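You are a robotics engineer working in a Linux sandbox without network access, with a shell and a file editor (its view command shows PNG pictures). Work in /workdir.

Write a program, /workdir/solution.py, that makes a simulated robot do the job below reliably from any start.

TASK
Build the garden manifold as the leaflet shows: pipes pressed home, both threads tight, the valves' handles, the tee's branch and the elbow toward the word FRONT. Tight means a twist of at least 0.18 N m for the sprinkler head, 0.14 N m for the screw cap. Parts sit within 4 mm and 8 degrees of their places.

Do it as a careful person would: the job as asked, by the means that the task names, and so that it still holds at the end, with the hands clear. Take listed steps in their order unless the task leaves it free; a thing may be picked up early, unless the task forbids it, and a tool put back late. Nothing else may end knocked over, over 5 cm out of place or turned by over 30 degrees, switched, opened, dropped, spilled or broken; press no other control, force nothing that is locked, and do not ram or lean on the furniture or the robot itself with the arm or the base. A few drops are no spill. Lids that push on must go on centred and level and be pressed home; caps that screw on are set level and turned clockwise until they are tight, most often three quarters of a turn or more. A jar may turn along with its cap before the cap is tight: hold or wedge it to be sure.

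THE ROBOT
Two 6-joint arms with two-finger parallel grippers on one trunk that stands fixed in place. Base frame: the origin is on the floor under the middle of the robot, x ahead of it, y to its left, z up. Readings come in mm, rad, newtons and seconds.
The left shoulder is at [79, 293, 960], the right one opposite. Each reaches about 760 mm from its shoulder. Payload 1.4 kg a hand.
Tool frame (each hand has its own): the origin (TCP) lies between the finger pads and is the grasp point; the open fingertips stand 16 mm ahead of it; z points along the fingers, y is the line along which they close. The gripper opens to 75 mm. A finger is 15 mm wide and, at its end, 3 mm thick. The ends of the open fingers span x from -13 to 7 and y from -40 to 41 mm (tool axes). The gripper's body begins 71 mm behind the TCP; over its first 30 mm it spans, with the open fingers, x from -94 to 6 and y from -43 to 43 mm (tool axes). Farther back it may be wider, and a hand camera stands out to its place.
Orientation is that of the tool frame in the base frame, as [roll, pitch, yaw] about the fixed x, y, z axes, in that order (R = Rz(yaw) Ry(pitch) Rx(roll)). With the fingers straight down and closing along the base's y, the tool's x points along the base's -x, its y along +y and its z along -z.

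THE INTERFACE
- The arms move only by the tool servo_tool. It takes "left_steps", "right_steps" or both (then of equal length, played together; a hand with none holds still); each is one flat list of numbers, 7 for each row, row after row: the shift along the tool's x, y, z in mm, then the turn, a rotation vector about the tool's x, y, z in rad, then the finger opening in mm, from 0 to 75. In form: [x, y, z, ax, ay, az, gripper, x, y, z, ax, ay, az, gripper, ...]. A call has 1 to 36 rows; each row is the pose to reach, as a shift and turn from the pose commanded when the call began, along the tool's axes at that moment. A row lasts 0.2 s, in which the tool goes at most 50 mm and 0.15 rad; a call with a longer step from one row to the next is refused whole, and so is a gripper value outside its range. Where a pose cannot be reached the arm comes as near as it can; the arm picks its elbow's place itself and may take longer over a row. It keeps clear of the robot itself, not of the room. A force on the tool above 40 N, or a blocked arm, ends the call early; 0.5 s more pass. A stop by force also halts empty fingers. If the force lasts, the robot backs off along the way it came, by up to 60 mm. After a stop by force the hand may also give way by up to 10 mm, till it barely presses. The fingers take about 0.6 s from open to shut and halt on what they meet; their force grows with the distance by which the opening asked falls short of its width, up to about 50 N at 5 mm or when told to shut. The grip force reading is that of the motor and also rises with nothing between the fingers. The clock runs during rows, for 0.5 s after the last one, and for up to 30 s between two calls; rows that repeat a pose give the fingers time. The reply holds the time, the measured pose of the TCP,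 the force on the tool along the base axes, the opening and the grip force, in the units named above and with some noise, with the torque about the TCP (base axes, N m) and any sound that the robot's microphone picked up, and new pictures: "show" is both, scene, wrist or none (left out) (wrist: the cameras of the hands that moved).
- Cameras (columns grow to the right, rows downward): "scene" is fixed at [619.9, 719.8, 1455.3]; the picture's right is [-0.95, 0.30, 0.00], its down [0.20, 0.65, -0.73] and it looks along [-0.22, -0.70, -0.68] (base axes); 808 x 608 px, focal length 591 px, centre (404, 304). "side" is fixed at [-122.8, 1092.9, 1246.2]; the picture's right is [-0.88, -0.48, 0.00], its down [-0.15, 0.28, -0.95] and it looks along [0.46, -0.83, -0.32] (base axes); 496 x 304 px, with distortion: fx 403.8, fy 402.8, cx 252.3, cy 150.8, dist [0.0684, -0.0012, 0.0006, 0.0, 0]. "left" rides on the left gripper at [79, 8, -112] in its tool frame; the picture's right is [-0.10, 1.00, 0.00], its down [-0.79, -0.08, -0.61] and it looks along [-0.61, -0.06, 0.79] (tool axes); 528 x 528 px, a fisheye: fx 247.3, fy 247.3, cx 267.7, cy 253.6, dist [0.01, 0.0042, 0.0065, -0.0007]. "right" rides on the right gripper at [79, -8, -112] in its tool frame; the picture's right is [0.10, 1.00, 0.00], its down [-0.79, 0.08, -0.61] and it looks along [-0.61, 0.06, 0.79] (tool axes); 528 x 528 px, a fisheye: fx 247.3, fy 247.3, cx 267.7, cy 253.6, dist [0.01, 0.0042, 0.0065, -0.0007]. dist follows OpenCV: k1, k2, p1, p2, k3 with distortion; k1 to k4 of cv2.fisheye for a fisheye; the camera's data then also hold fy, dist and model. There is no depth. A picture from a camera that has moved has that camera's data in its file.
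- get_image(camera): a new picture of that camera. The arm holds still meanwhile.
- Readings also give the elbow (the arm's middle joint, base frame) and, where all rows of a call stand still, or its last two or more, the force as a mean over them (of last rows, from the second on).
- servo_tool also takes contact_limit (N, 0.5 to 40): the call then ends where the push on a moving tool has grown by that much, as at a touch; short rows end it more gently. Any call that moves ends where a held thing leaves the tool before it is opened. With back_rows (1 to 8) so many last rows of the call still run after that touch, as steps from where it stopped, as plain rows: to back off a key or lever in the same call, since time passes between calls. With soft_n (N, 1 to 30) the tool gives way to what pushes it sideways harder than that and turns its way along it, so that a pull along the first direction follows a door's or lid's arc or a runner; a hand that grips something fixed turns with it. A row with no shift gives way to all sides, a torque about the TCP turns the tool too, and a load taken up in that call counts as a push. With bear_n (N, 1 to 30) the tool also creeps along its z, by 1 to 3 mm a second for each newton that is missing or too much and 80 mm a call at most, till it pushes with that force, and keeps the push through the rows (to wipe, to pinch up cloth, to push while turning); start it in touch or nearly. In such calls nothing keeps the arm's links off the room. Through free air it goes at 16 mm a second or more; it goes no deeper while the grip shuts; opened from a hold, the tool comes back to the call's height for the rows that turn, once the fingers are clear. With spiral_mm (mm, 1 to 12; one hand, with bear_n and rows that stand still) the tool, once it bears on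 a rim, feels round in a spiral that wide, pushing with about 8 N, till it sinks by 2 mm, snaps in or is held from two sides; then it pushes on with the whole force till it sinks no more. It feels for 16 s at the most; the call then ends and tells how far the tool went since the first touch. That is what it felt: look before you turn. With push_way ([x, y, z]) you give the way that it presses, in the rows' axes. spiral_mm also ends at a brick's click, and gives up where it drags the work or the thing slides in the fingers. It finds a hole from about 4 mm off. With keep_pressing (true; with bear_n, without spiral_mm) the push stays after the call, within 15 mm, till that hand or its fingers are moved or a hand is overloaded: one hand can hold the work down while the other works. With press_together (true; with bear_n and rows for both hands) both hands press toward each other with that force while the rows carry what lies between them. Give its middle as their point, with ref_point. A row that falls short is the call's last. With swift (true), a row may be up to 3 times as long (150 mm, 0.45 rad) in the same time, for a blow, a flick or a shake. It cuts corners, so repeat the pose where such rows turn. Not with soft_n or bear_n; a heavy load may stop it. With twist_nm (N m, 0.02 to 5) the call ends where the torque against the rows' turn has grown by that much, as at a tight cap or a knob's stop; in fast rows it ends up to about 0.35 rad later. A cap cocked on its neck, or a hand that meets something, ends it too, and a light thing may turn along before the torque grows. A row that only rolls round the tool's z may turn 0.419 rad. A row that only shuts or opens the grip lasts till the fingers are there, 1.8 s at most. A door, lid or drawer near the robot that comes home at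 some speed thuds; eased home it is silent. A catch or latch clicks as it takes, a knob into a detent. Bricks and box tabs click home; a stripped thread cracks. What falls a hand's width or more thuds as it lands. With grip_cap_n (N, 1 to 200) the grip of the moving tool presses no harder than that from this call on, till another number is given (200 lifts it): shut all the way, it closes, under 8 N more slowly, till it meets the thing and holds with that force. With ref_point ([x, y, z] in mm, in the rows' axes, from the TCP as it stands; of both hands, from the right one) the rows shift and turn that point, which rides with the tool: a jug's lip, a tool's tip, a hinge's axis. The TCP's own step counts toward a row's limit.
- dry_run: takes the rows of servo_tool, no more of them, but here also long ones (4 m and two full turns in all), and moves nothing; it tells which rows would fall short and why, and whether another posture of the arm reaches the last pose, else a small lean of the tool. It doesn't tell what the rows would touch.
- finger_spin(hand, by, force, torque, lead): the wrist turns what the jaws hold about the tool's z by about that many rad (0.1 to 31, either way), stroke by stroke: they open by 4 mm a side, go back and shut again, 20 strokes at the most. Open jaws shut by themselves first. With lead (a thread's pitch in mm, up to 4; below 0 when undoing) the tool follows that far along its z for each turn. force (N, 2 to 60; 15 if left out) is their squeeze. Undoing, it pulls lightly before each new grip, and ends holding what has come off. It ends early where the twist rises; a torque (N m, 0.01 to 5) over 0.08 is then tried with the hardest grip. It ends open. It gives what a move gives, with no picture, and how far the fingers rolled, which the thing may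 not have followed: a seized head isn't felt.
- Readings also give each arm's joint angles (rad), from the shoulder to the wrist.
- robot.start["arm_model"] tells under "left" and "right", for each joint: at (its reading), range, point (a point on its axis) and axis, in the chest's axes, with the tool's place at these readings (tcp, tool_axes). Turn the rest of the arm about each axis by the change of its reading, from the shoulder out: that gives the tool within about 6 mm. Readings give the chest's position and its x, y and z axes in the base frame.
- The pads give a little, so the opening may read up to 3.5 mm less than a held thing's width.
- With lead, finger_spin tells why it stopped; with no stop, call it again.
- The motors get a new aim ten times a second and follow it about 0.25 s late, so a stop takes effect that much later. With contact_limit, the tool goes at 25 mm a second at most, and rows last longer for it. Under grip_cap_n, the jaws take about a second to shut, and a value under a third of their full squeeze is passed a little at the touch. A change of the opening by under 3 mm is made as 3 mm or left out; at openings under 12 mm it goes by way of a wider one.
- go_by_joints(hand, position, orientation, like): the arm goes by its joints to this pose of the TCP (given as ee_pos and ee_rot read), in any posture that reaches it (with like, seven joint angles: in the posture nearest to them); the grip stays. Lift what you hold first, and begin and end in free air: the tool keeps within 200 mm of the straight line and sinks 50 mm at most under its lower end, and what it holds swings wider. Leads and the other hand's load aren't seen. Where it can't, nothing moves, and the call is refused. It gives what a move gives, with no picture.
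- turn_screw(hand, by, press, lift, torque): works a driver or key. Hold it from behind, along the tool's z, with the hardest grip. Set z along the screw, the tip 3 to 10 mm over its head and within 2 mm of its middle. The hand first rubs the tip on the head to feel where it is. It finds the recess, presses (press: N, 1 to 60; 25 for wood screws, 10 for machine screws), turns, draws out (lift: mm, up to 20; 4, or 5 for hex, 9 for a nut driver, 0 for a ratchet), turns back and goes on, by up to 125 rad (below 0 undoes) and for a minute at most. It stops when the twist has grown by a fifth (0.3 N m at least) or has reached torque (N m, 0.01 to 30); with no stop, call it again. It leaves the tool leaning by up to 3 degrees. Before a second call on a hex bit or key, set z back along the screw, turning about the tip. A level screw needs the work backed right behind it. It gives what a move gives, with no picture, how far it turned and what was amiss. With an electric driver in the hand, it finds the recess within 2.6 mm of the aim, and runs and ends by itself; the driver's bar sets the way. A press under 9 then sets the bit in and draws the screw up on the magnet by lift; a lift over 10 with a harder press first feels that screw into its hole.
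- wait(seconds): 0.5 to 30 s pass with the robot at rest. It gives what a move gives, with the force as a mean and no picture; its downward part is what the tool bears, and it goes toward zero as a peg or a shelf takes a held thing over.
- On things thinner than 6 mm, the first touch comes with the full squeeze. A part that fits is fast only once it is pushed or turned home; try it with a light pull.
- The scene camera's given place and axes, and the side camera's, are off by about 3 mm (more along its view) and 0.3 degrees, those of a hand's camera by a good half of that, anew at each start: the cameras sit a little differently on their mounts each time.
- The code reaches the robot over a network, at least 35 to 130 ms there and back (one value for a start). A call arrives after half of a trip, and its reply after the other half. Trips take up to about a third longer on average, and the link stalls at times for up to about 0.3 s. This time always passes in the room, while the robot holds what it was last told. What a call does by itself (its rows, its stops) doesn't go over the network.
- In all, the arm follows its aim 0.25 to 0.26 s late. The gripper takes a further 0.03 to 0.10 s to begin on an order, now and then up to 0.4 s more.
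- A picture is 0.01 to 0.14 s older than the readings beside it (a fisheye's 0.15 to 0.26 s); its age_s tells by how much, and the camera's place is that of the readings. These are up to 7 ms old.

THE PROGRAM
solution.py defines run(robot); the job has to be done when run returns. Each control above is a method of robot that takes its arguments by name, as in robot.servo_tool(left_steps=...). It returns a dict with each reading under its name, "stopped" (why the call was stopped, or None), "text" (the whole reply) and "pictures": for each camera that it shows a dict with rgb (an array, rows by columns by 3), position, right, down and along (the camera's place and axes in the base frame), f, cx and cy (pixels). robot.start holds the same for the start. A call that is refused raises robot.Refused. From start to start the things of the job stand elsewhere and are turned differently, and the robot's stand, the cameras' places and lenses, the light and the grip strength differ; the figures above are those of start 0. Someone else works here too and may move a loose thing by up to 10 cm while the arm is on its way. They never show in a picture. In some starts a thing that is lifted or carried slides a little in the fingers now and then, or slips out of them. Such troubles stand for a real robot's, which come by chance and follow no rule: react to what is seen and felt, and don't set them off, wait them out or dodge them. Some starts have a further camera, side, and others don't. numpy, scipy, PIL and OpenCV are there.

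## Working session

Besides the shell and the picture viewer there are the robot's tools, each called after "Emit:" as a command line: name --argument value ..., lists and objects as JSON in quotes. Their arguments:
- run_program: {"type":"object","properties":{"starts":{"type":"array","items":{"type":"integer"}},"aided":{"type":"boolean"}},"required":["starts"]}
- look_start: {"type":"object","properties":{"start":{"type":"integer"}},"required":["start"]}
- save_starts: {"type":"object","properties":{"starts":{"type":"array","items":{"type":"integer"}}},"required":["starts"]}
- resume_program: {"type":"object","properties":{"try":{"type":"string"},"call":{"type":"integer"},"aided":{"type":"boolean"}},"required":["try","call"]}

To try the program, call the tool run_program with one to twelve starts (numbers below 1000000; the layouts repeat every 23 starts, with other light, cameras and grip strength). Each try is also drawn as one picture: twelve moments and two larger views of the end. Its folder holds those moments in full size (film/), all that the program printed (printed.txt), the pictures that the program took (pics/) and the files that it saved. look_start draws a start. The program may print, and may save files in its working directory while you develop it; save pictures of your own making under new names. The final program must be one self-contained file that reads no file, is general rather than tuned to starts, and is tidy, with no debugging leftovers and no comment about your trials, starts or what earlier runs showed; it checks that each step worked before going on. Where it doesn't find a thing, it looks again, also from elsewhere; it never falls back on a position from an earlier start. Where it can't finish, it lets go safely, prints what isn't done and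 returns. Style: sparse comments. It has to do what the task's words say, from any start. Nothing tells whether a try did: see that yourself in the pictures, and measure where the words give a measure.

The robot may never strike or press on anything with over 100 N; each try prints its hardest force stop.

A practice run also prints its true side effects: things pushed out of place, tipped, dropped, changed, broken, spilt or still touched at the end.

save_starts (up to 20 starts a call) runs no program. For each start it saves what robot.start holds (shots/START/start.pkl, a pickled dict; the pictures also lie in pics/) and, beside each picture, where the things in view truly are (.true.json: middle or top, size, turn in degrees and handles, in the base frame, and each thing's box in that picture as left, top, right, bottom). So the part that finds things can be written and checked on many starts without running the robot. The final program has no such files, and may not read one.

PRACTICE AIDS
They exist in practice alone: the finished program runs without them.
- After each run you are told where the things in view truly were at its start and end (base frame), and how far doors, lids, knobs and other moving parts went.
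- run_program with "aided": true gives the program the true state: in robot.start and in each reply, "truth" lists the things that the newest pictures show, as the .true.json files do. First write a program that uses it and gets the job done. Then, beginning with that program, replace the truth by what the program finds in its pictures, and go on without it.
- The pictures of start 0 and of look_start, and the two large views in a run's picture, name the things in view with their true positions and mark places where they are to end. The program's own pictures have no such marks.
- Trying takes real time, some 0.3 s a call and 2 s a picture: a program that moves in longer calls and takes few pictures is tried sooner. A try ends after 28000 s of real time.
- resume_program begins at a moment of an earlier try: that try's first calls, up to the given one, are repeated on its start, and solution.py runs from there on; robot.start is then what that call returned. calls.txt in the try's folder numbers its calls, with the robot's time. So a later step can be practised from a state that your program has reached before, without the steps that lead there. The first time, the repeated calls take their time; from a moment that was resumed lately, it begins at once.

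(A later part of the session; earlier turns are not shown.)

Emit:
run_program --starts '[177,164,172,179,181,183,173,162,167,166]' --aided true

```text
start 177: the program ran to its end; ended at 3214 s after 1419 calls; force stops 0; side effects: none; picture: runs/034_start177/film.png
truly, at the start (base frame, mm): manifold header middle [570.0, 10.0, 767.0], turned -90.0 degrees; threaded adaptor middle [460.0, -191.0, 743.0], turned 162.0 degrees; rubber washer middle [427.0, -306.0, 738.0], turned -90.0 degrees; blue-handled stop valve middle [602.0, -306.0, 768.0], turned -90.0 degrees; red-handled stop valve middle [602.0, -361.0, 768.0], turned -90.0 degrees; banded tee middle [598.0, -416.0, 768.0], turned -90.0 degrees; hose tail middle [519.0, -333.0, 756.0], turned -90.0 degrees; spout elbow middle [493.0, -421.0, 742.0], turned 113.0 degrees; stop end middle [567.0, -461.0, 744.0], turned 81.0 degrees; long pipe middle [590.0, 375.0, 786.0], turned -87.0 degrees; short pipe middle [512.0, 389.0, 740.0], turned -36.0 degrees; short pipe middle [498.0, 306.0, 769.0], turned -87.0 degrees; long pipe middle [561.0, 309.0, 786.0], turned -87.0 degrees; sprinkler head middle [427.0, -361.0, 751.0], turned -90.0 degrees; screw cap middle [417.0, -465.0, 738.0], turned 69.0 degrees; stub pipe middle [402.0, 365.0, 760.0], turned -87.0 degrees
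truly, at the end (base frame, mm): manifold header middle [572.0, 11.0, 767.0], turned -92.0 degrees; threaded adaptor middle [578.0, 181.0, 885.0], turned -174.0 degrees; rubber washer middle [578.0, 181.0, 896.0], turned 19.0 degrees; blue-handled stop valve middle [566.0, 97.0, 866.0], turned -92.0 degrees; red-handled stop valve middle [563.0, 12.0, 866.0], turned -93.0 degrees; banded tee middle [555.0, -73.0, 901.0], turned -94.0 degrees; hose tail middle [575.0, 96.0, 947.0], turned 12.0 degrees; spout elbow middle [558.0, 12.0, 946.0], turned -91.0 degrees; stop end middle [569.0, -74.0, 969.0], turned 123.0 degrees; long pipe middle [569.0, -74.0, 828.0], turned 171.0 degrees; short pipe middle [572.0, 11.0, 810.0], turned -173.0 degrees; short pipe middle [575.0, 96.0, 810.0], turned -99.0 degrees; long pipe middle [578.0, 181.0, 828.0], turned -93.0 degrees; sprinkler head middle [578.0, 181.0, 920.0], turned -3.0 degrees; screw cap middle [566.0, -159.0, 811.0], turned 121.0 degrees; stub pipe middle [569.0, -74.0, 947.0], turned -162.0 degrees
troubles [('elbow', 3)] skipped None open []

start 164: the program ran to its end; ended at 2969 s after 910 calls; force stops 0; side effects: none; picture: runs/034_start164/film.png
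truly, at the start (base frame, mm): manifold header middle [516.0, 11.0, 767.0], turned -93.0 degrees; threaded adaptor middle [362.0, -138.0, 738.0], turned -157.0 degrees; rubber washer middle [377.0, -306.0, 738.0], turned -90.0 degrees; blue-handled stop valve middle [552.0, -306.0, 768.0], turned -90.0 degrees; red-handled stop valve middle [552.0, -361.0, 768.0], turned -90.0 degrees; banded tee middle [548.0, -416.0, 768.0], turned -90.0 degrees; hose tail middle [422.0, -343.0, 756.0], turned 11.0 degrees; spout elbow middle [489.0, -381.0, 755.0], turned -58.0 degrees; stop end middle [442.0, -467.0, 744.0], turned 8.0 degrees; long pipe middle [567.0, 379.0, 786.0], turned -84.0 degrees; short pipe middle [494.0, 357.0, 740.0], turned 63.0 degrees; short pipe middle [478.0, 305.0, 769.0], turned -84.0 degrees; long pipe middle [541.0, 312.0, 786.0], turned -84.0 degrees; sprinkler head middle [377.0, -361.0, 751.0], turned -90.0 degrees; screw cap middle [342.0, -413.0, 738.0], turned 78.0 degrees; stub pipe middle [379.0, 360.0, 760.0], turned -84.0 degrees
truly, at the end (base frame, mm): manifold header middle [516.0, 9.0, 767.0], turned -93.0 degrees; threaded adaptor middle [526.0, 179.0, 885.0], turned 158.0 degrees; rubber washer middle [526.0, 179.0, 896.0], turned 25.0 degrees; blue-handled stop valve middle [512.0, 95.0, 866.0], turned -93.0 degrees; red-handled stop valve middle [507.0, 10.0, 866.0], turned -93.0 degrees; banded tee middle [497.0, -75.0, 901.0], turned -91.0 degrees; hose tail middle [521.0, 94.0, 947.0], turned 127.0 degrees; spout elbow middle [502.0, 10.0, 946.0], turned -93.0 degrees; stop end middle [510.0, -76.0, 969.0], turned 36.0 degrees; long pipe middle [511.0, -76.0, 828.0], turned -134.0 degrees; short pipe middle [516.0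, 9.0, 810.0], turned 135.0 degrees; short pipe middle [521.0, 94.0, 810.0], turned -103.0 degrees; long pipe middle [526.0, 179.0, 828.0], turned -87.0 degrees; sprinkler head middle [377.0, -360.0, 751.0], turned -90.0 degrees; screw cap middle [506.0, -160.0, 811.0], turned 29.0 degrees; stub pipe middle [510.0, -76.0, 947.0], turned -95.0 degrees
troubles [('washer', 13)] skipped ['washer'] open ['washer', 'sprinkler head']

start 172: the program ran to its end; ended at 2984 s after 1118 calls; force stops 0; side effects: none; picture: runs/034_start172/film.png
truly, at the start (base frame, mm): manifold header middle [573.0, 5.0, 767.0], turned -88.0 degrees; threaded adaptor middle [473.0, -206.0, 743.0], turned 11.0 degrees; rubber washer middle [427.0, -306.0, 738.0], turned -90.0 degrees; blue-handled stop valve middle [602.0, -306.0, 768.0], turned -90.0 degrees; red-handled stop valve middle [602.0, -361.0, 768.0], turned -90.0 degrees; banded tee middle [598.0, -416.0, 768.0], turned -90.0 degrees; hose tail middle [519.0, -333.0, 756.0], turned -90.0 degrees; spout elbow middle [504.0, -388.0, 756.0], turned -90.0 degrees; stop end middle [519.0, -443.0, 744.0], turned -90.0 degrees; long pipe middle [614.0, 362.0, 786.0], turned -94.0 degrees; short pipe middle [551.0, 367.0, 769.0], turned -94.0 degrees; short pipe middle [534.0, 300.0, 740.0], turned 99.0 degrees; long pipe middle [577.0, 301.0, 786.0], turned -94.0 degrees; sprinkler head middle [435.0, -375.0, 744.0], turned 15.0 degrees; screw cap middle [460.0, -451.0, 738.0], turned -130.0 degrees; stub pipe middle [425.0, 375.0, 760.0], turned -94.0 degrees
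truly, at the end (base frame, mm): manifold header middle [573.0, 7.0, 767.0], turned -89.0 degrees; threaded adaptor middle [570.0, 177.0, 885.0], turned 64.0 degrees; rubber washer middle [570.0, 177.0, 896.0], turned 4.0 degrees; blue-handled stop valve middle [563.0, 92.0, 866.0], turned -88.0 degrees; red-handled stop valve middle [565.0, 7.0, 866.0], turned -91.0 degrees; banded tee middle [553.0, -398.0, 756.0], turned -43.0 degrees; hose tail middle [572.0, 92.0, 947.0], turned -4.0 degrees; spout elbow middle [560.0, 7.0, 946.0], turned -89.0 degrees; stop end middle [518.0, -441.0, 744.0], turned -91.0 degrees; long pipe middle [575.0, -78.0, 828.0], turned 149.0 degrees; short pipe middle [572.0, 92.0, 810.0], turned -121.0 degrees; short pipe middle [573.0, 7.0, 810.0], turned -139.0 degrees; long pipe middle [570.0, 177.0, 828.0], turned -93.0 degrees; sprinkler head middle [570.0, 177.0, 920.0], turned 97.0 degrees; screw cap middle [577.0, -163.0, 811.0], turned -117.0 degrees; stub pipe middle [424.0, 375.0, 760.0], turned -94.0 degrees
troubles [('long pipe', 2), ('tee', 13)] skipped ['tee'] open ['tee', 'stub pipe', 'stop end']

start 179: the program ran to its end; ended at 2391 s after 1051 calls; force stops 0; side effects: none; picture: runs/034_start179/film.png
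truly, at the start (base frame, mm): manifold header middle [540.0, 16.0, 767.0], turned -90.0 degrees; threaded adaptor middle [489.0, -259.0, 752.0], turned -42.0 degrees; rubber washer middle [427.0, -306.0, 738.0], turned -90.0 degrees; blue-handled stop valve middle [602.0, -306.0, 768.0], turned -90.0 degrees; red-handled stop valve middle [602.0, -361.0, 768.0], turned -90.0 degrees; banded tee middle [598.0, -416.0, 768.0], turned -90.0 degrees; hose tail middle [519.0, -333.0, 756.0], turned -90.0 degrees; spout elbow middle [504.0, -388.0, 756.0], turned -90.0 degrees; stop end middle [466.0, -431.0, 744.0], turned -163.0 degrees; long pipe middle [609.0, 362.0, 786.0], turned -90.0 degrees; short pipe middle [546.0, 362.0, 769.0], turned -90.0 degrees; short pipe middle [513.0, 298.0, 769.0], turned -90.0 degrees; long pipe middle [576.0, 298.0, 786.0], turned -90.0 degrees; sprinkler head middle [427.0, -361.0, 751.0], turned -90.0 degrees; screw cap middle [383.0, -448.0, 736.0], turned -142.0 degrees; stub pipe middle [401.0, 353.0, 740.0], turned -158.0 degrees
truly, at the end (base frame, mm): manifold header middle [540.0, 17.0, 767.0], turned -91.0 degrees; threaded adaptor middle [541.0, 187.0, 885.0], turned 93.0 degrees; rubber washer middle [541.0, 186.0, 896.0], turned -41.0 degrees; blue-handled stop valve middle [531.0, 102.0, 866.0], turned -91.0 degrees; red-handled stop valve middle [531.0, 17.0, 866.0], turned -88.0 degrees; banded tee middle [525.0, -68.0, 901.0], turned -92.0 degrees; hose tail middle [540.0, 102.0, 947.0], turned 13.0 degrees; spout elbow middle [526.0, 16.0, 946.0], turned -88.0 degrees; stop end middle [539.0, -68.0, 969.0], turned -118.0 degrees; long pipe middle [539.0, -68.0, 828.0], turned -120.0 degrees; short pipe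 middle [540.0, 17.0, 810.0], turned -121.0 degrees; short pipe middle [540.0, 102.0, 810.0], turned -94.0 degrees; long pipe middle [541.0, 187.0, 828.0], turned -93.0 degrees; sprinkler head middle [541.0, 187.0, 920.0], turned 27.0 degrees; screw cap middle [538.0, -153.0, 811.0], turned -8.0 degrees; stub pipe middle [539.0, -68.0, 947.0], turned 154.0 degrees
troubles [('adaptor', 1), ('sprinkler head', 1)] skipped None open []

start 181: the program ran to its end; ended at 2400 s after 1078 calls; force stops 0; side effects: none; picture: runs/034_start181/film.png
truly, at the start (base frame, mm): manifold header middle [497.0, 10.0, 767.0], turned -88.0 degrees; threaded adaptor middle [358.0, -252.0, 752.0], turned -14.0 degrees; rubber washer middle [377.0, -306.0, 738.0], turned -90.0 degrees; blue-handled stop valve middle [552.0, -306.0, 768.0], turned -90.0 degrees; red-handled stop valve middle [552.0, -361.0, 768.0], turned -90.0 degrees; banded tee middle [548.0, -416.0, 768.0], turned -90.0 degrees; hose tail middle [439.0, -299.0, 756.0], turned 66.0 degrees; spout elbow middle [454.0, -388.0, 756.0], turned -90.0 degrees; stop end middle [469.0, -443.0, 744.0], turned -90.0 degrees; long pipe middle [561.0, 356.0, 786.0], turned -92.0 degrees; short pipe middle [498.0, 357.0, 769.0], turned -92.0 degrees; short pipe middle [463.0, 294.0, 769.0], turned -92.0 degrees; long pipe middle [526.0, 292.0, 786.0], turned -92.0 degrees; sprinkler head middle [396.0, -370.0, 744.0], turned -3.0 degrees; screw cap middle [354.0, -450.0, 738.0], turned 118.0 degrees; stub pipe middle [372.0, 361.0, 760.0], turned -92.0 degrees
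truly, at the end (base frame, mm): manifold header middle [498.0, 11.0, 767.0], turned -88.0 degrees; threaded adaptor middle [493.0, 180.0, 885.0], turned 62.0 degrees; rubber washer middle [493.0, 180.0, 896.0], turned -40.0 degrees; blue-handled stop valve middle [486.0, 95.0, 866.0], turned -88.0 degrees; red-handled stop valve middle [489.0, 10.0, 866.0], turned -86.0 degrees; banded tee middle [488.0, -75.0, 901.0], turned -88.0 degrees; hose tail middle [495.0, 95.0, 947.0], turned 110.0 degrees; spout elbow middle [484.0, 10.0, 946.0], turned -87.0 degrees; stop end middle [501.0, -74.0, 969.0], turned -30.0 degrees; long pipe middle [501.0, -74.0, 828.0], turned -141.0 degrees; short pipe middle [498.0, 11.0, 810.0], turned -131.0 degrees; short pipe middle [495.0, 95.0, 810.0], turned -119.0 degrees; long pipe middle [493.0, 180.0, 828.0], turned -80.0 degrees; sprinkler head middle [493.0, 180.0, 920.0], turned 62.0 degrees; screw cap middle [504.0, -159.0, 811.0], turned -171.0 degrees; stub pipe middle [498.0, 10.0, 912.0], turned -131.0 degrees
troubles [] skipped None open []

start 183: the program ran to its end; ended at 2055 s after 927 calls; force stops 0; side effects: none; picture: runs/034_start183/film.png
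truly, at the start (base frame, mm): manifold header middle [506.0, 5.0, 767.0], turned -84.0 degrees; threaded adaptor middle [354.0, -201.0, 743.0], turned 5.0 degrees; rubber washer middle [377.0, -306.0, 738.0], turned -90.0 degrees; blue-handled stop valve middle [552.0, -306.0, 768.0], turned -90.0 degrees; red-handled stop valve middle [552.0, -361.0, 768.0], turned -90.0 degrees; banded tee middle [556.0, -427.0, 768.0], turned 139.0 degrees; hose tail middle [469.0, -333.0, 756.0], turned -90.0 degrees; spout elbow middle [454.0, -388.0, 756.0], turned -90.0 degrees; stop end middle [469.0, -443.0, 744.0], turned -90.0 degrees; long pipe middle [561.0, 356.0, 786.0], turned -97.0 degrees; short pipe middle [499.0, 364.0, 769.0], turned -97.0 degrees; short pipe middle [458.0, 305.0, 769.0], turned -97.0 degrees; long pipe middle [521.0, 297.0, 786.0], turned -97.0 degrees; sprinkler head middle [377.0, -361.0, 751.0], turned -90.0 degrees; screw cap middle [414.0, -481.0, 735.0], turned 91.0 degrees; stub pipe middle [374.0, 379.0, 760.0], turned -97.0 degrees
truly, at the end (base frame, mm): manifold header middle [503.0, 3.0, 767.0], turned -83.0 degrees; threaded adaptor middle [482.0, 171.0, 885.0], turned 67.0 degrees; rubber washer middle [481.0, 171.0, 896.0], turned -16.0 degrees; blue-handled stop valve middle [483.0, 85.0, 866.0], turned -82.0 degrees; red-handled stop valve middle [494.0, 2.0, 866.0], turned -84.0 degrees; banded tee middle [500.0, -82.0, 901.0], turned -88.0 degrees; hose tail middle [492.0, 87.0, 947.0], turned -21.0 degrees; spout elbow middle [489.0, 2.0, 946.0], turned -85.0 degrees; stop end middle [513.0, -82.0, 969.0], turned -43.0 degrees; long pipe middle [513.0, -82.0, 828.0], turned -109.0 degrees; short pipe middle [503.0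, 3.0, 810.0], turned -130.0 degrees; short pipe middle [492.0, 87.0, 810.0], turned -105.0 degrees; long pipe middle [482.0, 171.0, 828.0], turned -89.0 degrees; sprinkler head middle [482.0, 171.0, 920.0], turned -88.0 degrees; screw cap middle [524.0, -166.0, 811.0], turned -178.0 degrees; stub pipe middle [513.0, -82.0, 947.0], turned -178.0 degrees
troubles [] skipped None open []

start 173: the program ran to its end; ended at 2722 s after 1219 calls; force stops 0; side effects: none; picture: runs/034_start173/film.png
truly, at the start (base frame, mm): manifold header middle [450.0, -44.0, 767.0], turned -97.0 degrees; threaded adaptor middle [419.0, -328.0, 752.0], turned -90.0 degrees; rubber washer middle [327.0, -356.0, 738.0], turned -90.0 degrees; blue-handled stop valve middle [502.0, -356.0, 768.0], turned -90.0 degrees; red-handled stop valve middle [502.0, -411.0, 768.0], turned -90.0 degrees; banded tee middle [498.0, -466.0, 768.0], turned -90.0 degrees; hose tail middle [419.0, -383.0, 756.0], turned -90.0 degrees; spout elbow middle [404.0, -438.0, 756.0], turned -90.0 degrees; stop end middle [486.0, -576.0, 734.0], turned 155.0 degrees; long pipe middle [523.0, 327.0, 786.0], turned -88.0 degrees; short pipe middle [472.0, 299.0, 740.0], turned -69.0 degrees; short pipe middle [429.0, 260.0, 769.0], turned -88.0 degrees; long pipe middle [491.0, 262.0, 786.0], turned -88.0 degrees; sprinkler head middle [327.0, -411.0, 751.0], turned -90.0 degrees; screw cap middle [327.0, -466.0, 738.0], turned -90.0 degrees; stub pipe middle [334.0, 322.0, 760.0], turned -88.0 degrees
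truly, at the end (base frame, mm): manifold header middle [452.0, -44.0, 767.0], turned -97.0 degrees; threaded adaptor middle [472.0, 124.0, 885.0], turned 6.0 degrees; rubber washer middle [472.0, 124.0, 896.0], turned -46.0 degrees; blue-handled stop valve middle [453.0, 41.0, 866.0], turned -97.0 degrees; red-handled stop valve middle [443.0, -43.0, 866.0], turned -97.0 degrees; banded tee middle [429.0, -127.0, 901.0], turned -96.0 degrees; hose tail middle [462.0, 40.0, 947.0], turned -8.0 degrees; spout elbow middle [439.0, -43.0, 946.0], turned -96.0 degrees; stop end middle [443.0, -129.0, 969.0], turned -59.0 degrees; long pipe middle [442.0, -129.0, 828.0], turned -158.0 degrees; short pipe middle [452.0, -44.0, 810.0], turned -153.0 degrees; short pipe middle [462.0, 40.0, 810.0], turned -111.0 degrees; long pipe middle [472.0, 125.0, 828.0], turned -95.0 degrees; sprinkler head middle [472.0, 124.0, 920.0], turned -76.0 degrees; screw cap middle [433.0, -213.0, 811.0], turned -37.0 degrees; stub pipe middle [452.0, -44.0, 912.0], turned -109.0 degrees
troubles [('stop end', 4)] skipped None open []

start 162: the program ran to its end; ended at 2601 s after 859 calls; force stops 0; side effects: none; picture: runs/034_start162/film.png
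truly, at the start (base frame, mm): manifold header middle [497.0, 64.0, 767.0], turned -96.0 degrees; threaded adaptor middle [377.0, -206.0, 752.0], turned -116.0 degrees; rubber washer middle [377.0, -256.0, 738.0], turned -90.0 degrees; blue-handled stop valve middle [552.0, -256.0, 768.0], turned -90.0 degrees; red-handled stop valve middle [552.0, -311.0, 768.0], turned -90.0 degrees; banded tee middle [548.0, -366.0, 768.0], turned -90.0 degrees; hose tail middle [469.0, -283.0, 756.0], turned -90.0 degrees; spout elbow middle [454.0, -338.0, 756.0], turned -90.0 degrees; stop end middle [534.0, -418.0, 744.0], turned 80.0 degrees; long pipe middle [559.0, 412.0, 786.0], turned -90.0 degrees; short pipe middle [481.0, 397.0, 740.0], turned 45.0 degrees; short pipe middle [463.0, 348.0, 769.0], turned -90.0 degrees; long pipe middle [526.0, 348.0, 786.0], turned -90.0 degrees; sprinkler head middle [375.0, -335.0, 744.0], turned -155.0 degrees; screw cap middle [379.0, -390.0, 738.0], turned -27.0 degrees; stub pipe middle [370.0, 412.0, 760.0], turned -90.0 degrees
truly, at the end (base frame, mm): manifold header middle [496.0, 64.0, 767.0], turned -97.0 degrees; threaded adaptor middle [516.0, 233.0, 885.0], turned -34.0 degrees; rubber washer middle [516.0, 234.0, 896.0], turned 79.0 degrees; blue-handled stop valve middle [497.0, 150.0, 866.0], turned -98.0 degrees; red-handled stop valve middle [487.0, 66.0, 866.0], turned -101.0 degrees; banded tee middle [473.0, -18.0, 901.0], turned -99.0 degrees; hose tail middle [506.0, 149.0, 947.0], turned -26.0 degrees; spout elbow middle [483.0, 66.0, 946.0], turned -97.0 degrees; stop end middle [486.0, -20.0, 969.0], turned 135.0 degrees; long pipe middle [486.0, -20.0, 828.0], turned -141.0 degrees; short pipe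 middle [496.0, 64.0, 810.0], turned 161.0 degrees; short pipe middle [506.0, 149.0, 810.0], turned -120.0 degrees; long pipe middle [516.0, 233.0, 828.0], turned -80.0 degrees; sprinkler head middle [376.0, -337.0, 744.0], turned -117.0 degrees; screw cap middle [476.0, -105.0, 811.0], turned 52.0 degrees; stub pipe middle [506.0, 149.0, 912.0], turned -129.0 degrees
troubles [('screw cap', 1), ('tee', 2), ('washer', 12), ('elbow', 1)] skipped ['washer'] open ['washer', 'sprinkler head']

start 167: the program ran to its end; ended at 2508 s after 1049 calls; force stops 0; side effects: none; picture: runs/034_start167/film.png
truly, at the start (base frame, mm): manifold header middle [418.0, -44.0, 767.0], turned -86.0 degrees; threaded adaptor middle [306.0, -155.0, 736.0], turned 93.0 degrees; rubber washer middle [327.0, -356.0, 738.0], turned -90.0 degrees; blue-handled stop valve middle [502.0, -356.0, 768.0], turned -90.0 degrees; red-handled stop valve middle [502.0, -411.0, 768.0], turned -90.0 degrees; banded tee middle [498.0, -466.0, 768.0], turned -90.0 degrees; hose tail middle [393.0, -392.0, 756.0], turned -98.0 degrees; spout elbow middle [404.0, -438.0, 756.0], turned -90.0 degrees; stop end middle [343.0, -492.0, 744.0], turned 128.0 degrees; long pipe middle [495.0, 313.0, 786.0], turned -89.0 degrees; short pipe middle [432.0, 312.0, 769.0], turned -89.0 degrees; short pipe middle [399.0, 248.0, 769.0], turned -89.0 degrees; long pipe middle [462.0, 249.0, 786.0], turned -89.0 degrees; sprinkler head middle [351.0, -403.0, 744.0], turned -5.0 degrees; screw cap middle [496.0, -527.0, 736.0], turned -88.0 degrees; stub pipe middle [306.0, 310.0, 760.0], turned -89.0 degrees
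truly, at the end (base frame, mm): manifold header middle [417.0, -43.0, 767.0], turned -86.0 degrees; threaded adaptor middle [406.0, 126.0, 885.0], turned 44.0 degrees; rubber washer middle [406.0, 126.0, 896.0], turned -140.0 degrees; blue-handled stop valve middle [402.0, 41.0, 866.0], turned -85.0 degrees; red-handled stop valve middle [408.0, -43.0, 866.0], turned -87.0 degrees; banded tee middle [409.0, -128.0, 901.0], turned -91.0 degrees; hose tail middle [412.0, 42.0, 947.0], turned 57.0 degrees; spout elbow middle [403.0, -44.0, 946.0], turned -86.0 degrees; stop end middle [423.0, -128.0, 969.0], turned -173.0 degrees; long pipe middle [406.0, 127.0, 828.0], turned -129.0 degrees; short pipe middle [417.0, -43.0, 810.0], turned -113.0 degrees; short pipe middle [411.0, 42.0, 810.0], turned -116.0 degrees; long pipe middle [423.0, -128.0, 828.0], turned -146.0 degrees; sprinkler head middle [406.0, 126.0, 920.0], turned 63.0 degrees; screw cap middle [428.0, -213.0, 811.0], turned -8.0 degrees; stub pipe middle [422.0, -128.0, 947.0], turned 155.0 degrees
troubles [('sprinkler head', 1)] skipped None open []

start 166: the program ran to its end; ended at 2144 s after 1002 calls; force stops 0; side effects: none; picture: runs/034_start166/film.png
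truly, at the start (base frame, mm): manifold header middle [410.0, -53.0, 767.0], turned 110.0 degrees; threaded adaptor middle [419.0, -328.0, 752.0], turned -90.0 degrees; rubber washer middle [327.0, -356.0, 738.0], turned -90.0 degrees; blue-handled stop valve middle [521.0, -343.0, 768.0], turned -67.0 degrees; red-handled stop valve middle [502.0, -411.0, 768.0], turned -90.0 degrees; banded tee middle [498.0, -466.0, 768.0], turned -90.0 degrees; hose tail middle [419.0, -383.0, 756.0], turned -90.0 degrees; spout elbow middle [404.0, -438.0, 756.0], turned -90.0 degrees; stop end middle [360.0, -513.0, 744.0], turned -134.0 degrees; long pipe middle [529.0, 327.0, 786.0], turned -81.0 degrees; short pipe middle [466.0, 316.0, 769.0], turned -81.0 degrees; short pipe middle [458.0, 224.0, 740.0], turned 80.0 degrees; long pipe middle [507.0, 258.0, 786.0], turned -81.0 degrees; sprinkler head middle [327.0, -411.0, 751.0], turned -90.0 degrees; screw cap middle [437.0, -526.0, 737.0], turned -29.0 degrees; stub pipe middle [342.0, 296.0, 760.0], turned -81.0 degrees
truly, at the end (base frame, mm): manifold header middle [406.0, -61.0, 767.0], turned 111.0 degrees; threaded adaptor middle [467.0, -219.0, 885.0], turned -159.0 degrees; rubber washer middle [467.0, -220.0, 896.0], turned -128.0 degrees; blue-handled stop valve middle [445.0, -137.0, 866.0], turned 110.0 degrees; red-handled stop valve middle [415.0, -57.0, 866.0], turned 110.0 degrees; banded tee middle [388.0, 23.0, 901.0], turned 109.0 degrees; hose tail middle [437.0, -140.0, 947.0], turned -114.0 degrees; spout elbow middle [419.0, -55.0, 946.0], turned 112.0 degrees; stop end middle [375.0, 19.0, 969.0], turned -52.0 degrees; long pipe middle [376.0, 19.0, 828.0], turned -116.0 degrees; short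 pipe middle [436.0, -140.0, 810.0], turned -118.0 degrees; short pipe middle [406.0, -61.0, 810.0], turned 93.0 degrees; long pipe middle [467.0, -219.0, 828.0], turned -137.0 degrees; sprinkler head middle [467.0, -219.0, 920.0], turned -76.0 degrees; screw cap middle [345.0, 98.0, 811.0], turned 123.0 degrees; stub pipe middle [375.0, 19.0, 947.0], turned -119.0 degrees
troubles [] skipped None open []
```

```bash
cd /workdir && pkill -f mem.log; grep Mem v/mem.log | awk '{print $3}' | sort -n | tail -1; tail -3 v/mem.log; for r in runs/034_*; do echo "== $r $(tail -1 $r/out.txt)"; grep -E "TROUBLE|SKIPPED" $r/out.txt | cut -c1-150; done
```

```text
2222
17:48:30
Mem:            3984         380        3606          13         242        3604
 17:48:30 up 18:01,  0 users,  load average: 0.06, 0.13, 0.31
== runs/034_start162 END calls 859 clock 2600.9 cpu 634 rss 274
!!TROUBLE reach_for 25 the screw cap is not where it was
!!TROUBLE enter 399 the right arm was stopped on its way
!!TROUBLE press_home 435 out of reach of the right arm
!!TROUBLE seat_washer 514 the washer has not caught on the thread
!!TROUBLE seek 557 the washer was not found
!!TROUBLE seek 597 the washer was not found
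!!TROUBLE seek 636 the washer was not found
!!SKIPPED washer 0 the washer was not found
!!TROUBLE reach_for 774 the elbow is not where it was
== runs/034_start164 END calls 910 clock 2969.2 cpu 780 rss 276
!!TROUBLE seat_washer 543 the washer has not caught on the thread
!!TROUBLE seek 599 the washer was not found
!!TROUBLE seek 647 the washer was not found
!!TROUBLE seek 690 the washer was not found
!!TROUBLE seek 736 the washer was not found
!!SKIPPED washer 0 the washer was not found
== runs/034_start166 END calls 1002 clock 2143.6 cpu 370 rss 274
== runs/034_start167 END calls 1049 clock 2507.5 cpu 454 rss 274
!!TROUBLE enter 586 the sprinkler head does not go into its place
== runs/034_start172 END calls 1118 clock 2983.6 cpu 722 rss 325
!!TROUBLE enter 291 out of reach of the left arm
!!TROUBLE enter 300 out of reach of the left arm
!!TROUBLE enter 501 the right arm was stopped on its way
!!TROUBLE seek 537 the tee was not found
!!TROUBLE seek 572 the tee was not found
!!TROUBLE seek 606 the tee was not found
!!TROUBLE seek 639 the tee was not found
!!SKIPPED tee 3 the tee was not found
== runs/034_start173 END calls 1219 clock 2722.3 cpu 485 rss 275
!!TROUBLE enter 986 the stop end does not go into its place
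!!TROUBLE enter 1125 the stop end does not go into its place
!!TROUBLE inspect 1160 the right arm was stopped on its way
== runs/034_start177 END calls 1419 clock 3213.5 cpu 579 rss 323
!!TROUBLE enter 1118 the elbow does not go into its place
!!TROUBLE enter 1268 the elbow does not go into its place
== runs/034_start179 END calls 1051 clock 2390.7 cpu 438 rss 332
!!TROUBLE enter 332 out of reach of the left arm
!!TROUBLE reach_for 500 the sprinkler head is not where it was
== runs/034_start181 END calls 1078 clock 2399.5 cpu 413 rss 373
== runs/034_start183 END calls 927 clock 2055.3 cpu 342 rss 341
```

```bash
cd /workdir && cat src/q_fit.py
```

```text
# ---------------------------------------------------------------- putting a part in its place and making it fast

NUDGE = spread((1.2, 1.2, 0.05), (0.15, 0.15, 0.3))
ASIDE = np.stack(np.meshgrid(*[np.arange(-4, 4.1, 0.25)] * 2), -1)
GUIDED = spread((0.6, 0.6, 99), (1, 1, 999))
TIGHT, ASKEW = 0.3, 3.5 * DEG


class Fitter(Hands):

    def review(self, arm, goal):
        """Looks at the part and at the header, both of which a touch may have shifted."""
        self.world.doubt(self.header, NUDGE)
        seen = self.watch(arm)
        views = [arm.view] + [eye.view for eye in self.arms if eye is self.watcher]
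        if self.sureness(self.header, *views) < SURE / 2 > self.sureness(goal.parent, *views):
            self.mislay(self.header)
            raise Trouble('the header is not where it was')
        if goal.below and missing(goal.parent, views, self.world.bodies):
            raise Trouble('the %s is not seen in its place' % goal.parent.name)
        if not seen:
            raise Trouble('the %s is not seen between the fingers' % self.held(arm).name)

    def review_guided(self, goal):
        """The same where the part is on its way down its place."""
        part = goal.part
        self.world.doubt(self.header, NUDGE)
        self.world.doubt(part, self.in_hand(part.holder, part, SLIDE))
        self.world.measure(part, goal.on_axis(part), self.world.sensitivity(goal.parent), GUIDED)
        part.holder.look()
        self.second_look(part.holder)

    def enter(self, goal, part, side, k):
        """Taps the part onto its mouth, each time where the mouth is then likeliest to be, till it goes in."""
        arm = self.arms[side]

        def aim(height, aside=(0, 0)):
            return shifted(goal.seat() @ SPINS[k], [*aside, goal.depth + height]) @ inverse(part.T) @ arm.T

        self.trying = [(arm, aim(-goal.depth))]
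        self.travel(arm, aim(HOVER), look=True)
        self.stand_by(arm, part, goal.parent)
        creep, belief = np.zeros(2), (1 + dot(ASIDE, ASIDE) / 1.5) ** -2
        for _ in range(8):
            self.review(arm, goal)
            self.move(arm, aim(8), pace=6, look=True)
            self.second_look(arm)
            for _ in range(3):
                aside = ASIDE.reshape(-1, 2)[cv2.GaussianBlur(belief, (0, 0), 2.5).argmax()]
                for _ in range(3):
                    arm.go(shifted(arm.T, 4 * UP), aim(12, aside - creep), aim(3.5, aside - creep), pace=4)
                    over = goal.miss(part)[:2]
                    creep += 0.6 * np.clip(over - aside, -2, 2)
                    if norm(over - aside) < 0.7:
                        break
                arm.touch(shifted(arm.T, -(goal.miss(part)[2] + 4.5) * UP))
                *landed, height = goal.miss(part)
                if height > 4:
                    # it has met the mouth early, so it has slid down in the fingers
                    self.world.put(part, shifted(part.T, -height * UP), self.in_hand(arm, part, 4 * SLIDE), arm)
                    break
                if height > -3:
                    arm.touch(shifted(arm.T, -UP), force=4)
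                    height = goal.miss(part)[2] + arm.flex(4)
                if height < -3 and norm(goal.miss(part)[:2]) < 4.5:
                    goal.part, goal.snapped, arm.sounds = part, False, ''
                    return
                off = ASIDE - (2 * over + landed) / 3
                belief *= 1 - 0.75 * np.exp(-dot(off, off) / 0.8)
            self.move(arm, shifted(arm.T, 6 * UP), aim(18), pace=6)
        raise Trouble('the %s does not go into its place' % part.name)

    def find_fitted(self, goal, views):
        """Finds how a fitted part is turned, or the washer caught; returns whether the part may be there."""
        part, riders = goal.part, [(body, body.T) for body in self.parts if body.holder is goal.part]
        others = [body for body in self.world.bodies if body is not part]
        poses = [part.T] + [goal.on_axis(part, -goal.depth)] * int(goal.miss(part)[2] > 2.5 - goal.depth)
        if HOLDS[part.name][0] == 1:
            poses = [T @ spin for T in poses for spin in turn(2, np.radians(np.arange(0, 360, 8)))]
        if part.name == 'washer':
            leans = turn(2, np.arange(8) * np.pi / 4) @ turn(1, 18 * DEG)
            poses = [goal.seat(), goal.on_axis(part, 0), *goal.on_axis(part, -4) @ leans]
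        # where the front is hidden all turns look alike, so the present one counts for more
        body = max((Body(part.name, part.shape, T) for T in poses), key=lambda body: evidence(body, views, others)[0]
                   - 8 * (abs(wrap(goal.askew(body) - goal.askew(part))) > DEG))
        refine(body, views, others, spread((0.7, 0.7, 1.5), (0.7, 0.7, 6)))
        if sureness(body, views, others) > SURE / 2:
            self.world.put(part, goal.on_axis(body), spread(0.4, (0.5, 0.5, 2)), goal.parent)
            for rider, T in riders:
                self.world.put(rider, T, spread(0.4, (0.5, 0.5, 2)), part)
        return not missing(body, views, others)

    def leave(self, goal, height=None, back=BACK):
        """Lets go of the part, which stays on the manifold with its foot at this height."""
        part = goal.part
        arm = part.holder
        arm.relax()
        self.world.put(part, goal.on_axis(part, height), spread((0.3, 0.3, 0.7), (0.5, 0.5, 5)), goal.parent)
        self.world.doubt(self.header, NUDGE)
        self.let_go(arm, arm.gap + PLAY, back)
        if back and not self.find_fitted(goal, self.second_look(arm)):
            raise Trouble('the %s is not seen in its place' % part.name)

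    def back_out(self, goal, reason):
        part, goal.part = goal.part, None
        part.holder.go(shifted(part.holder.T, (25 - min(goal.miss(part)[2], 0)) * UP), pace=6)
        raise Trouble('the %s %s' % (part.name, reason))

    def sink(self, goal):
        """Lets the part slide down as far as it goes with little force."""
        part, arm = goal.part, goal.part.holder
        for force in (0, 4, 8):
            arm.touch(goal.on_axis(part, -goal.depth) @ inverse(part.T) @ arm.T, force=force)
            if goal.miss(part)[2] < 3 - goal.depth or norm(goal.miss(part)[:2]) > 6:
                break
        self.review_guided(goal)
        if goal.miss(part)[2] > -8:
            self.back_out(goal, 'sticks on its way in')

    def turn_part(self, goal, angle, force=0.0):
        part, arm = goal.part, goal.part.holder
        angles = np.linspace(0, angle, int(abs(angle) / 0.08) + 2)[1:]
        return arm.touch(*goal.on_axis(part) @ turn(2, angles) @ inverse(part.T) @ arm.T, force=force, pace=20)

    def regrip(self, goal, angle):
        """Takes the part anew, in the best way to turn it by the angle and then press it."""
        part = goal.part
        if isinstance(part.holder, Arm):
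            self.leave(goal, -goal.depth)
            angle = -goal.askew(part)
        grips, poses = Grips(part), part.T @ kind_of(part.name).alike[:HOLDS[part.name][0]]
        for share in (1, 0.5, 0.2):
            stations = [Station(self, grips, poses @ turn(2, turned), 0, work, tilts=(0, 100))
                        for turned, work in ((0, 0), (share * angle, 2))]
            cost, choice = cheapest(stations)
            if np.isfinite(cost):
                self.grab(part, stations[0], *choice)
                part.holder.sounds = ''
                return
        raise Trouble('no way to take hold of the ' + part.name)

    def face_front(self, goal):
        for _ in range(10):
            angle = -goal.askew(goal.part)
            if abs(angle) < 2 * DEG:
                return
            if abs(angle) > 8 * DEG:
                if abs(self.free_turn(goal)) < 7 * DEG:
                    self.regrip(goal, angle)
                angle = self.free_turn(goal) or np.clip(angle, -7 * DEG, 7 * DEG)
            self.turn_part(goal, angle)
            self.review_guided(goal)
        if abs(goal.askew(goal.part)) > 5 * DEG:
            raise Trouble('the %s does not turn to the front' % goal.name)

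    def free_turn(self, goal):
        """How far the hand can turn the part toward the front as it holds it."""
        part, arm, angles = goal.part, goal.part.holder, np.linspace(0, -goal.askew(goal.part), 13)
        q, margin = arm.joints(goal.on_axis(part) @ turn(2, angles) @ inverse(part.T) @ arm.T)
        obstacles = [body for body in self.in_way_of(arm) if body is not part]
        gaps = room(arm, q, np.vstack([finger_balls(arm.gap)[ROOTS], PALM, WRIST, CAMERA]), obstacles)
        free = (margin > min(margin[0] - 0.01, 0.05)) & (gaps > min(gaps[0] - 1, 4))
        return angles[np.cumprod(free).sum() - 1]

    def press(self, goal):
        """Presses harder and harder till the part is home; only a pipe that is nearly down gets the full force."""
        arm = goal.part.holder
        q, forces = arm.q, list(range(12, 41, 4))
        while True:
            goal.snapped |= 'snap' in arm.sounds
            left = goal.miss(goal.part)[2] + goal.depth
            if goal.home() or not forces or arm.stopped or (forces[0] > 16 and (left > 6 or goal.name not in PIPES)):
                return
            if left < -12:
                self.back_out(goal, 'has missed its place')
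            arm.pulse(q, forces.pop(0))

    def press_home(self, goal):
        part = goal.part
        for _ in range(4):
            if not isinstance(part.holder, Arm):
                if goal.home() and abs(goal.askew(part)) < ASKEW:
                    return
                self.regrip(goal, -goal.askew(part))
            self.sink(goal)
            self.face_front(goal)
            self.press(goal)
            self.leave(goal, -goal.depth if goal.home() else None)
        raise Trouble('the %s does not stay in its place' % goal.name)

    def hook_on(self, goal, part, side, k):
        """Lowers the washer, leaning, so that its free side goes over the thread."""
        arm = self.arms[side]

        def aim(height):
            return goal.over_mouth(height, 3, HOOK)[k] @ inverse(part.T) @ arm.T

        self.trying = [(arm, aim(0))]
        self.travel(arm, aim(HOVER + 5), look=True)
        self.stand_by(arm, part, goal.parent)
        self.review(arm, goal)
        self.move(arm, aim(14), pace=6, look=True)
        self.second_look(arm)
        self.close_in(arm, lambda: aim(11), 1.5)
        arm.touch(aim(2))
        goal.part = part

    def seat_washer(self, goal):
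        """Draws the hooked washer against the thread, which centres it, and lets it drop."""
        part, arm = goal.part, goal.part.holder
        if not isinstance(arm, Arm):
            return
        k = round(goal.spin(part) / (2 * np.pi) * len(SPINS)) % len(SPINS)
        back = (goal.seat() @ SPINS[k])[:3, 1]
        for strokes in [[(0, HOOK, 0), (-1, HOOK, 1.5), (-1, RELEASE, 1.5)]] + [[(-1, HOOK, 1.5), (-1, RELEASE, 1.5)]] * 2:
            for height, lean, force in strokes:
                arm.touch(goal.over_mouth(height, -2, lean)[k] @ inverse(part.T) @ arm.T, force=force, pull=2 * back)
            arm.relax()
            if norm(goal.miss(part)[:2]) > 6 or not -8 < goal.miss(part)[2] < 1:
                self.back_out(goal, 'has not caught on the thread')
            arm.hold(arm.gap + 8, rows=1)
            arm.hold(0, rows=1)
            arm.hold()
            if arm.slipped():
                break
        else:
            self.back_out(goal, 'does not drop')
        # it may hang askew on the thread, so the shut fingers pat it down
        arm.touch(shifted(arm.T, 1.5 * back), shifted(arm.T, 1.5 * back - 7 * UP))
        arm.go(shifted(arm.T, 17 * UP), pace=6)
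        self.leave(goal, -goal.depth)

    def screw_tight(self, goal):
        part, below = goal.part, goal.parent
        if isinstance(part.holder, Arm):
            part.holder.touch(shifted(part.holder.T, -2 * UP), force=3)
            self.turn_part(goal, -0.2, 3)
            self.leave(goal)
        turns = Station(self, Grips(part), goal.seat() @ NOTCHES, 0, 0.3, tilts=(0, 100))
        if below is self.header:
            return self.tighten(goal, turns, *widest_sweep(turns.checked()))
        # the adaptor would turn along on its pipe, so the other hand holds it
        holds = Station(self, Grips(below), below.T @ kind_of(below.name).alike, 0, tilts=(90, 115))
        worth, sweep, hold = steadied_sweep(turns, holds)
        if np.isinf(worth):
            raise Trouble('no way to hold the %s and turn the %s' % (below.name, part.name))
        arm, width = self.arms[hold[0]], holds.grips.widths[hold[2]]
        self.reach_for(arm, below, inverse(below.T) @ holds.tool(*hold[1:]), width + holds.play[hold])
        self.pinch(arm, below, width)
        self.parked.add(arm)
        self.watcher = arm
        try:
            self.tighten(goal, turns, worth, sweep)
        finally:
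            self.parked.discard(arm)
            self.watcher = None
            self.let_go(arm, width + holds.play[hold])

    def tighten(self, goal, station, worth, sweep):
        """Turns the part clockwise, stroke by stroke, till two strokes in a row have ended on a high twist."""
        if np.isinf(worth):
            raise Trouble('no way to turn the ' + goal.name)
        part, (side, k, g, steps) = goal.part, sweep
        arm, grip, width = self.arms[side], station.grips.tools[g], station.grips.widths[g]
        free, tight = [0.06] * 3, 0

        def turned():
            return (k * NOTCH - goal.spin(part) + 1) % (2 * np.pi) - 1

        def rewind():
            self.world.put(part, goal.on_axis(part) @ turn(2, turned()), spread(0.5, (1, 1, 0.1)), goal.parent)

        def stroke(rise):
            rises = [rise]
            while turned() < steps * NOTCH - 0.05 and len(rises) < 30:
                if not self.turn_part(goal, -min(0.1 if rises[-1] > 0.12 else 0.35, steps * NOTCH - turned()), 3):
                    break
                rises.append(arm.torque[2] - np.median(free))
                # a weak grip slips before the full twist is reached
                if rises[-1] > TIGHT or (len(rises) > 4 and min(rises[-4:]) > 0.7 * TIGHT):
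                    return True, rises[-1]
                free.extend([arm.torque[2]] * int(rises[-1] < 0.12))
            return False, rises[-1]

        def leeway(count, way):
            return min(count, arm.within_reach(arm.joints(part.T @ NOTCHES[way * np.arange(1, count + 2)] @ grip)[0]) - 1)

        # the hand sets to in the middle of its sweep, from where the robot can tell how far it gets either way
        k -= steps // 2
        rewind()
        self.reach_for(arm, part, grip, width + PLAY)
        back, ahead = leeway(steps // 2, 1), leeway(steps - steps // 2, -1)
        k, steps, rise = k + back, back + ahead, 0.0
        if steps < 2:
            raise Trouble('no room to turn the ' + part.name)
        for _ in range(int(10 * np.pi / (steps * NOTCH)) + 2):
            self.grasp(arm, part, grip, width)
            firm, rise = stroke(rise)
            tight = (tight + 1) * firm
            self.leave(goal, back=BACK * (tight > 1))
            if tight > 1:
                if goal.miss(part)[2] > 3 - goal.depth:
                    raise Trouble('the %s jams before it is down' % part.name)
                return
            self.move(arm, shifted(arm.T, 4 * UP))
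            way = shifted(part.T, 4 * UP) @ turn(2, np.linspace(0, turned(), steps + 1)) @ grip
            rewind()
            self.move(arm, *way[1:], look=True)
            self.close_in(arm, lambda: part.T @ grip, 1.8)
        raise Trouble('the %s does not get tight' % part.name)
```

```bash
cd /workdir && cat src/p_hands.py
```

```text
# ---------------------------------------------------------------- taking, carrying and setting down

# a thing is plainly there where its sureness is over SURE
SURE = 0.1
SLIDE = spread((0.7, 0.3, 0.7), (0.7, 2, 0.7))


class Hands(Cell):
    """Moves one part at a time, watching it with the hands' cameras."""

    def sureness(self, body, *views):
        return sureness(body, views, self.world.bodies)

    def move(self, arm, *poses, **options):
        if not arm.go(*poses, **options) or arm.strained():
            raise Trouble('the %s hand has met something' % arm.hand)

    def close_in(self, arm, aim, tolerance):
        """Goes to a pose that is worked out anew after each look."""
        for attempt in range(3):
            if norm(offset(arm.T, aim())[:3]) > tolerance + 0.3 * attempt:
                self.move(arm, aim(), pace=12, look=True)

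    def in_hand(self, arm, part, covariance):
        """A covariance about the TCP as one of the held part."""
        A = about(-apply(inverse(arm.T), part.T[:3, 3]))
        return A @ covariance @ A.T

    def reach_for(self, arm, part, grip, opening):
        """Brings the open fingers round the part."""
        self.trying = [(arm, part.T @ grip)]
        self.travel(arm, part.T @ grip @ pose([0, 0, -BACK]), opening, look=True)
        if missing(part, [arm.view], self.world.bodies):
            if not part.holder:
                self.disown(part)
            raise Trouble('the %s is not where it was' % part.name)
        self.just_found = []
        self.move(arm, part.T @ grip @ pose([0, 0, -12]), pace=12, look=True)
        self.close_in(arm, lambda: part.T @ grip, 1.2)

    def pinch(self, arm, part, width):
        arm.hold(0, rows=1)
        arm.hold()
        if not -2.1 < arm.gap - width < 2.5:
            self.let_go(arm, width + PLAY)
            if not part.holder:
                self.mislay(part)
            raise Trouble('the fingers missed the ' + part.name)
        arm.width = arm.gap

    def grasp(self, arm, part, grip, width):
        """Shuts the fingers on the part, which centres it between them."""
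        miss = offset(inverse(arm.T) @ part.T @ grip, np.eye(4))
        self.pinch(arm, part, width)
        part.T = arm.T @ nudged(np.eye(4), miss * [1, 0, 1, 0, 1, 0]) @ inverse(grip)
        self.world.put(part, part.T, self.in_hand(arm, part, spread((1, 0.7, 1), (1.5, 2, 1.5))), arm)

    def grab(self, part, station, side, k, g):
        arm, width, grip = self.arms[side], station.grips.widths[g], station.grips.tools[g]
        self.world.put(part, station.poses[k], about_middle(part, AT_REST), part.holder)
        if part.name == 'washer':
            # it is so thin that its height is felt, by the fingertips on the top below it
            self.reach_for(arm, part, shifted(grip, 4 * UP), width + PLAY)
            arm.touch(shifted(part.T @ grip, -2 * UP), force=3)
            arm.relax()
            part.T = shifted(part.T, (arm.T - part.T @ grip)[2, 3] * UP)
            arm.touch(shifted(arm.T, -UP), force=2)
        else:
            self.reach_for(arm, part, grip, width + station.play[side, k, g])
        self.grasp(arm, part, grip, width)

    def take(self, part, station, side, k, g):
        self.grab(part, station, side, k, g)
        arm = part.holder
        arm.go(shifted(arm.T, LIFT * UP), pace=10)
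        self.watch(arm)
        if part.name == 'washer' and self.sureness(part, arm.view) < SURE / 2:
            self.mislay(part)
            raise Trouble('the washer has not come along')

    def mislay(self, part):
        self.last_seen[part] = part.centre
        self.ghosts += [part] * isinstance(part.holder, Body)
        self.world.forget(part)

    def disown(self, part):
        """Gives a part up; if it has only just been found, that was some other thing."""
        self.decoys += [copy(part)] * (part in self.just_found)
        self.mislay(part)

    def watch(self, arm):
        """Makes sure how the part sits between the fingers, where it may have slid; returns whether it is seen."""
        part = self.held(arm)
        sinking = np.r_[arm.T[2, :3], 0, 0, 0]
        self.world.doubt(part, self.in_hand(arm, part, SLIDE + 2 * np.outer(sinking, sinking)))
        expected = inverse(arm.T) @ part.T
        arm.look()
        if arm.slipped():
            self.mislay(part)
            raise Trouble('the %s has slipped from the fingers' % part.name)
        views = self.second_look(arm)
        score, body = self.likeliest(arm, part, expected, views)
        if score > max(1.3 * self.sureness(part, *views) + 0.06 / len(views) ** 2, SURE) and apart(body, part) > 3:
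            self.world.put(part, body.T, self.in_hand(arm, body, 2 * SLIDE), arm)
            arm.look()
            views = self.second_look(arm)
        return not missing(part, views, self.world.bodies)

    def likeliest(self, arm, part, expected, views):
        """The best of all the ways in which the part could be between the fingers, with its score."""
        angles = np.radians(np.arange(-90, 91, 6))
        poses = arm.T @ turn(1, angles) @ expected
        shifts = np.array([(x, 0, z) for x in range(-24, 25, 2) for z in range(-24, 25, 2)]) @ arm.T[:3, :3].T
        scores = sum(templates_of(part.name).scores(Clues(view, []), poses, np.array([shifts] * len(poses))) for view in views)
        scores = scores * (1 - 0.3 * np.abs(angles)[:, None]) * (1 - 0.003 * norm(shifts))
        others, pads = [body for body in self.world.bodies if body is not part], carried(arm.T, finger_balls(arm.gap) - [0, 0, 4, 0])
        options = [(-np.inf, part)]
        for k in np.argsort(-scores.max(1))[:4]:
            shift = shifts[scores[k].argmax()]
            body = Body(part.name, part.shape, shifted(poses[k], shift))
            refine(body, views, others, spread(1.5, 3))
            if abs(clearance(pads, [body])) < 2.5 and all(overlap(body, other) < 0.05 for other in others):
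                options.append((sureness(body, views, others) - 0.1 * abs(angles[k]) - 0.003 * norm(shift), body))
        return max(options, key=lambda option: option[0])

    def let_go(self, arm, opening, back=BACK):
        """Opens the fingers and draws them back."""
        if norm(arm.force) > 6:
            arm.relax()
        arm.hold(min(opening, OPEN), rows=1)
        if back:
            ends = shifted(arm.T @ pose(-np.outer((1, 0.7, 0.4, 0), back * UP)), 3 * UP)
            try:
                arm.go(ends[np.argmax(arm.joints(ends)[1] > 0.03)], pace=12, look=True)
            except NoWay:
                arm.look()

    def set_down(self, part, station, side, k, g):
        arm = self.arms[side]

        def aim(height):
            return shifted(station.poses[k], height * UP) @ inverse(part.T) @ arm.T

        self.trying = [(arm, aim(0))]
        self.travel(arm, aim(LIFT))
        self.watch(arm)
        arm.go(aim(6), pace=12, look=True)
        arm.touch(aim(-3))
        self.world.put(part, station.poses[k], about_middle(part, AT_REST))
        self.let_go(arm, arm.gap + station.play[side, k, g])

    def put_away(self, arm):
        """Sets what the hand has on a free spot, and looks for it there anew."""
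        part, side = self.held(arm), self.arms.index(arm)
        stations = resting_stations(self, Grips(part))
        while part.holder:
            station = min(stations, key=lambda station: station.best[side, -1] + station.extra, default=None)
            if station is None or np.isinf(station.best[side, -1]):
                self.lay_down(arm)
            elif station.check(*station.choose(side, -1)):
                self.set_down(part, station, *station.choose(side, -1))
        self.mislay(part)
        self.search([part], around(part.centre, 60))

    def lay_down(self, arm):
        """Lets go of the part as low over the table as the grip allows, however it comes to lie."""
        part, obstacles, options = self.held(arm), self.in_way_of(arm), []
        local, load = inverse(arm.T) @ part.T, self.load(arm, arm.gap + PLAY)
        for spot, swing, tilt in product(self.spots, (-0.5, 0, 0.5), np.arange(-0.3, 1.4, 0.15)):
            T = leaning(bearing(arm, spot) + swing, tilt)
            T = shifted(T, spot - apply(T @ local, part.shape.centre))
            T = shifted(T, (1 + TABLE_Z - (carried(T, load) @ [0, 0, 1, -1]).min()) * UP)
            q, margin = arm.joints(np.array([T, shifted(T, LIFT * UP), T @ pose([0, 0, -BACK])]))
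            body = Body(part.name, part.shape, T @ local)
            if margin.min() > 0.08 and clearance(carried(T, load), obstacles, -np.inf) > 15 and room(arm, q, load, obstacles)[1:].min() > 10:
                options.append((body.centre[2] + 10 * np.exp((self.table[0, 0] + 45 - spot[0]) / 30), T))
        if not options:
            raise Trouble('no way to set down the ' + part.name)
        T = min(options, key=lambda option: option[0])[1]
        self.travel(arm, shifted(T, LIFT * UP))
        arm.go(shifted(T, 6 * UP), pace=12)
        arm.touch(shifted(T, -2 * UP))
        self.mislay(part)
        self.let_go(arm, arm.gap + PLAY)
```

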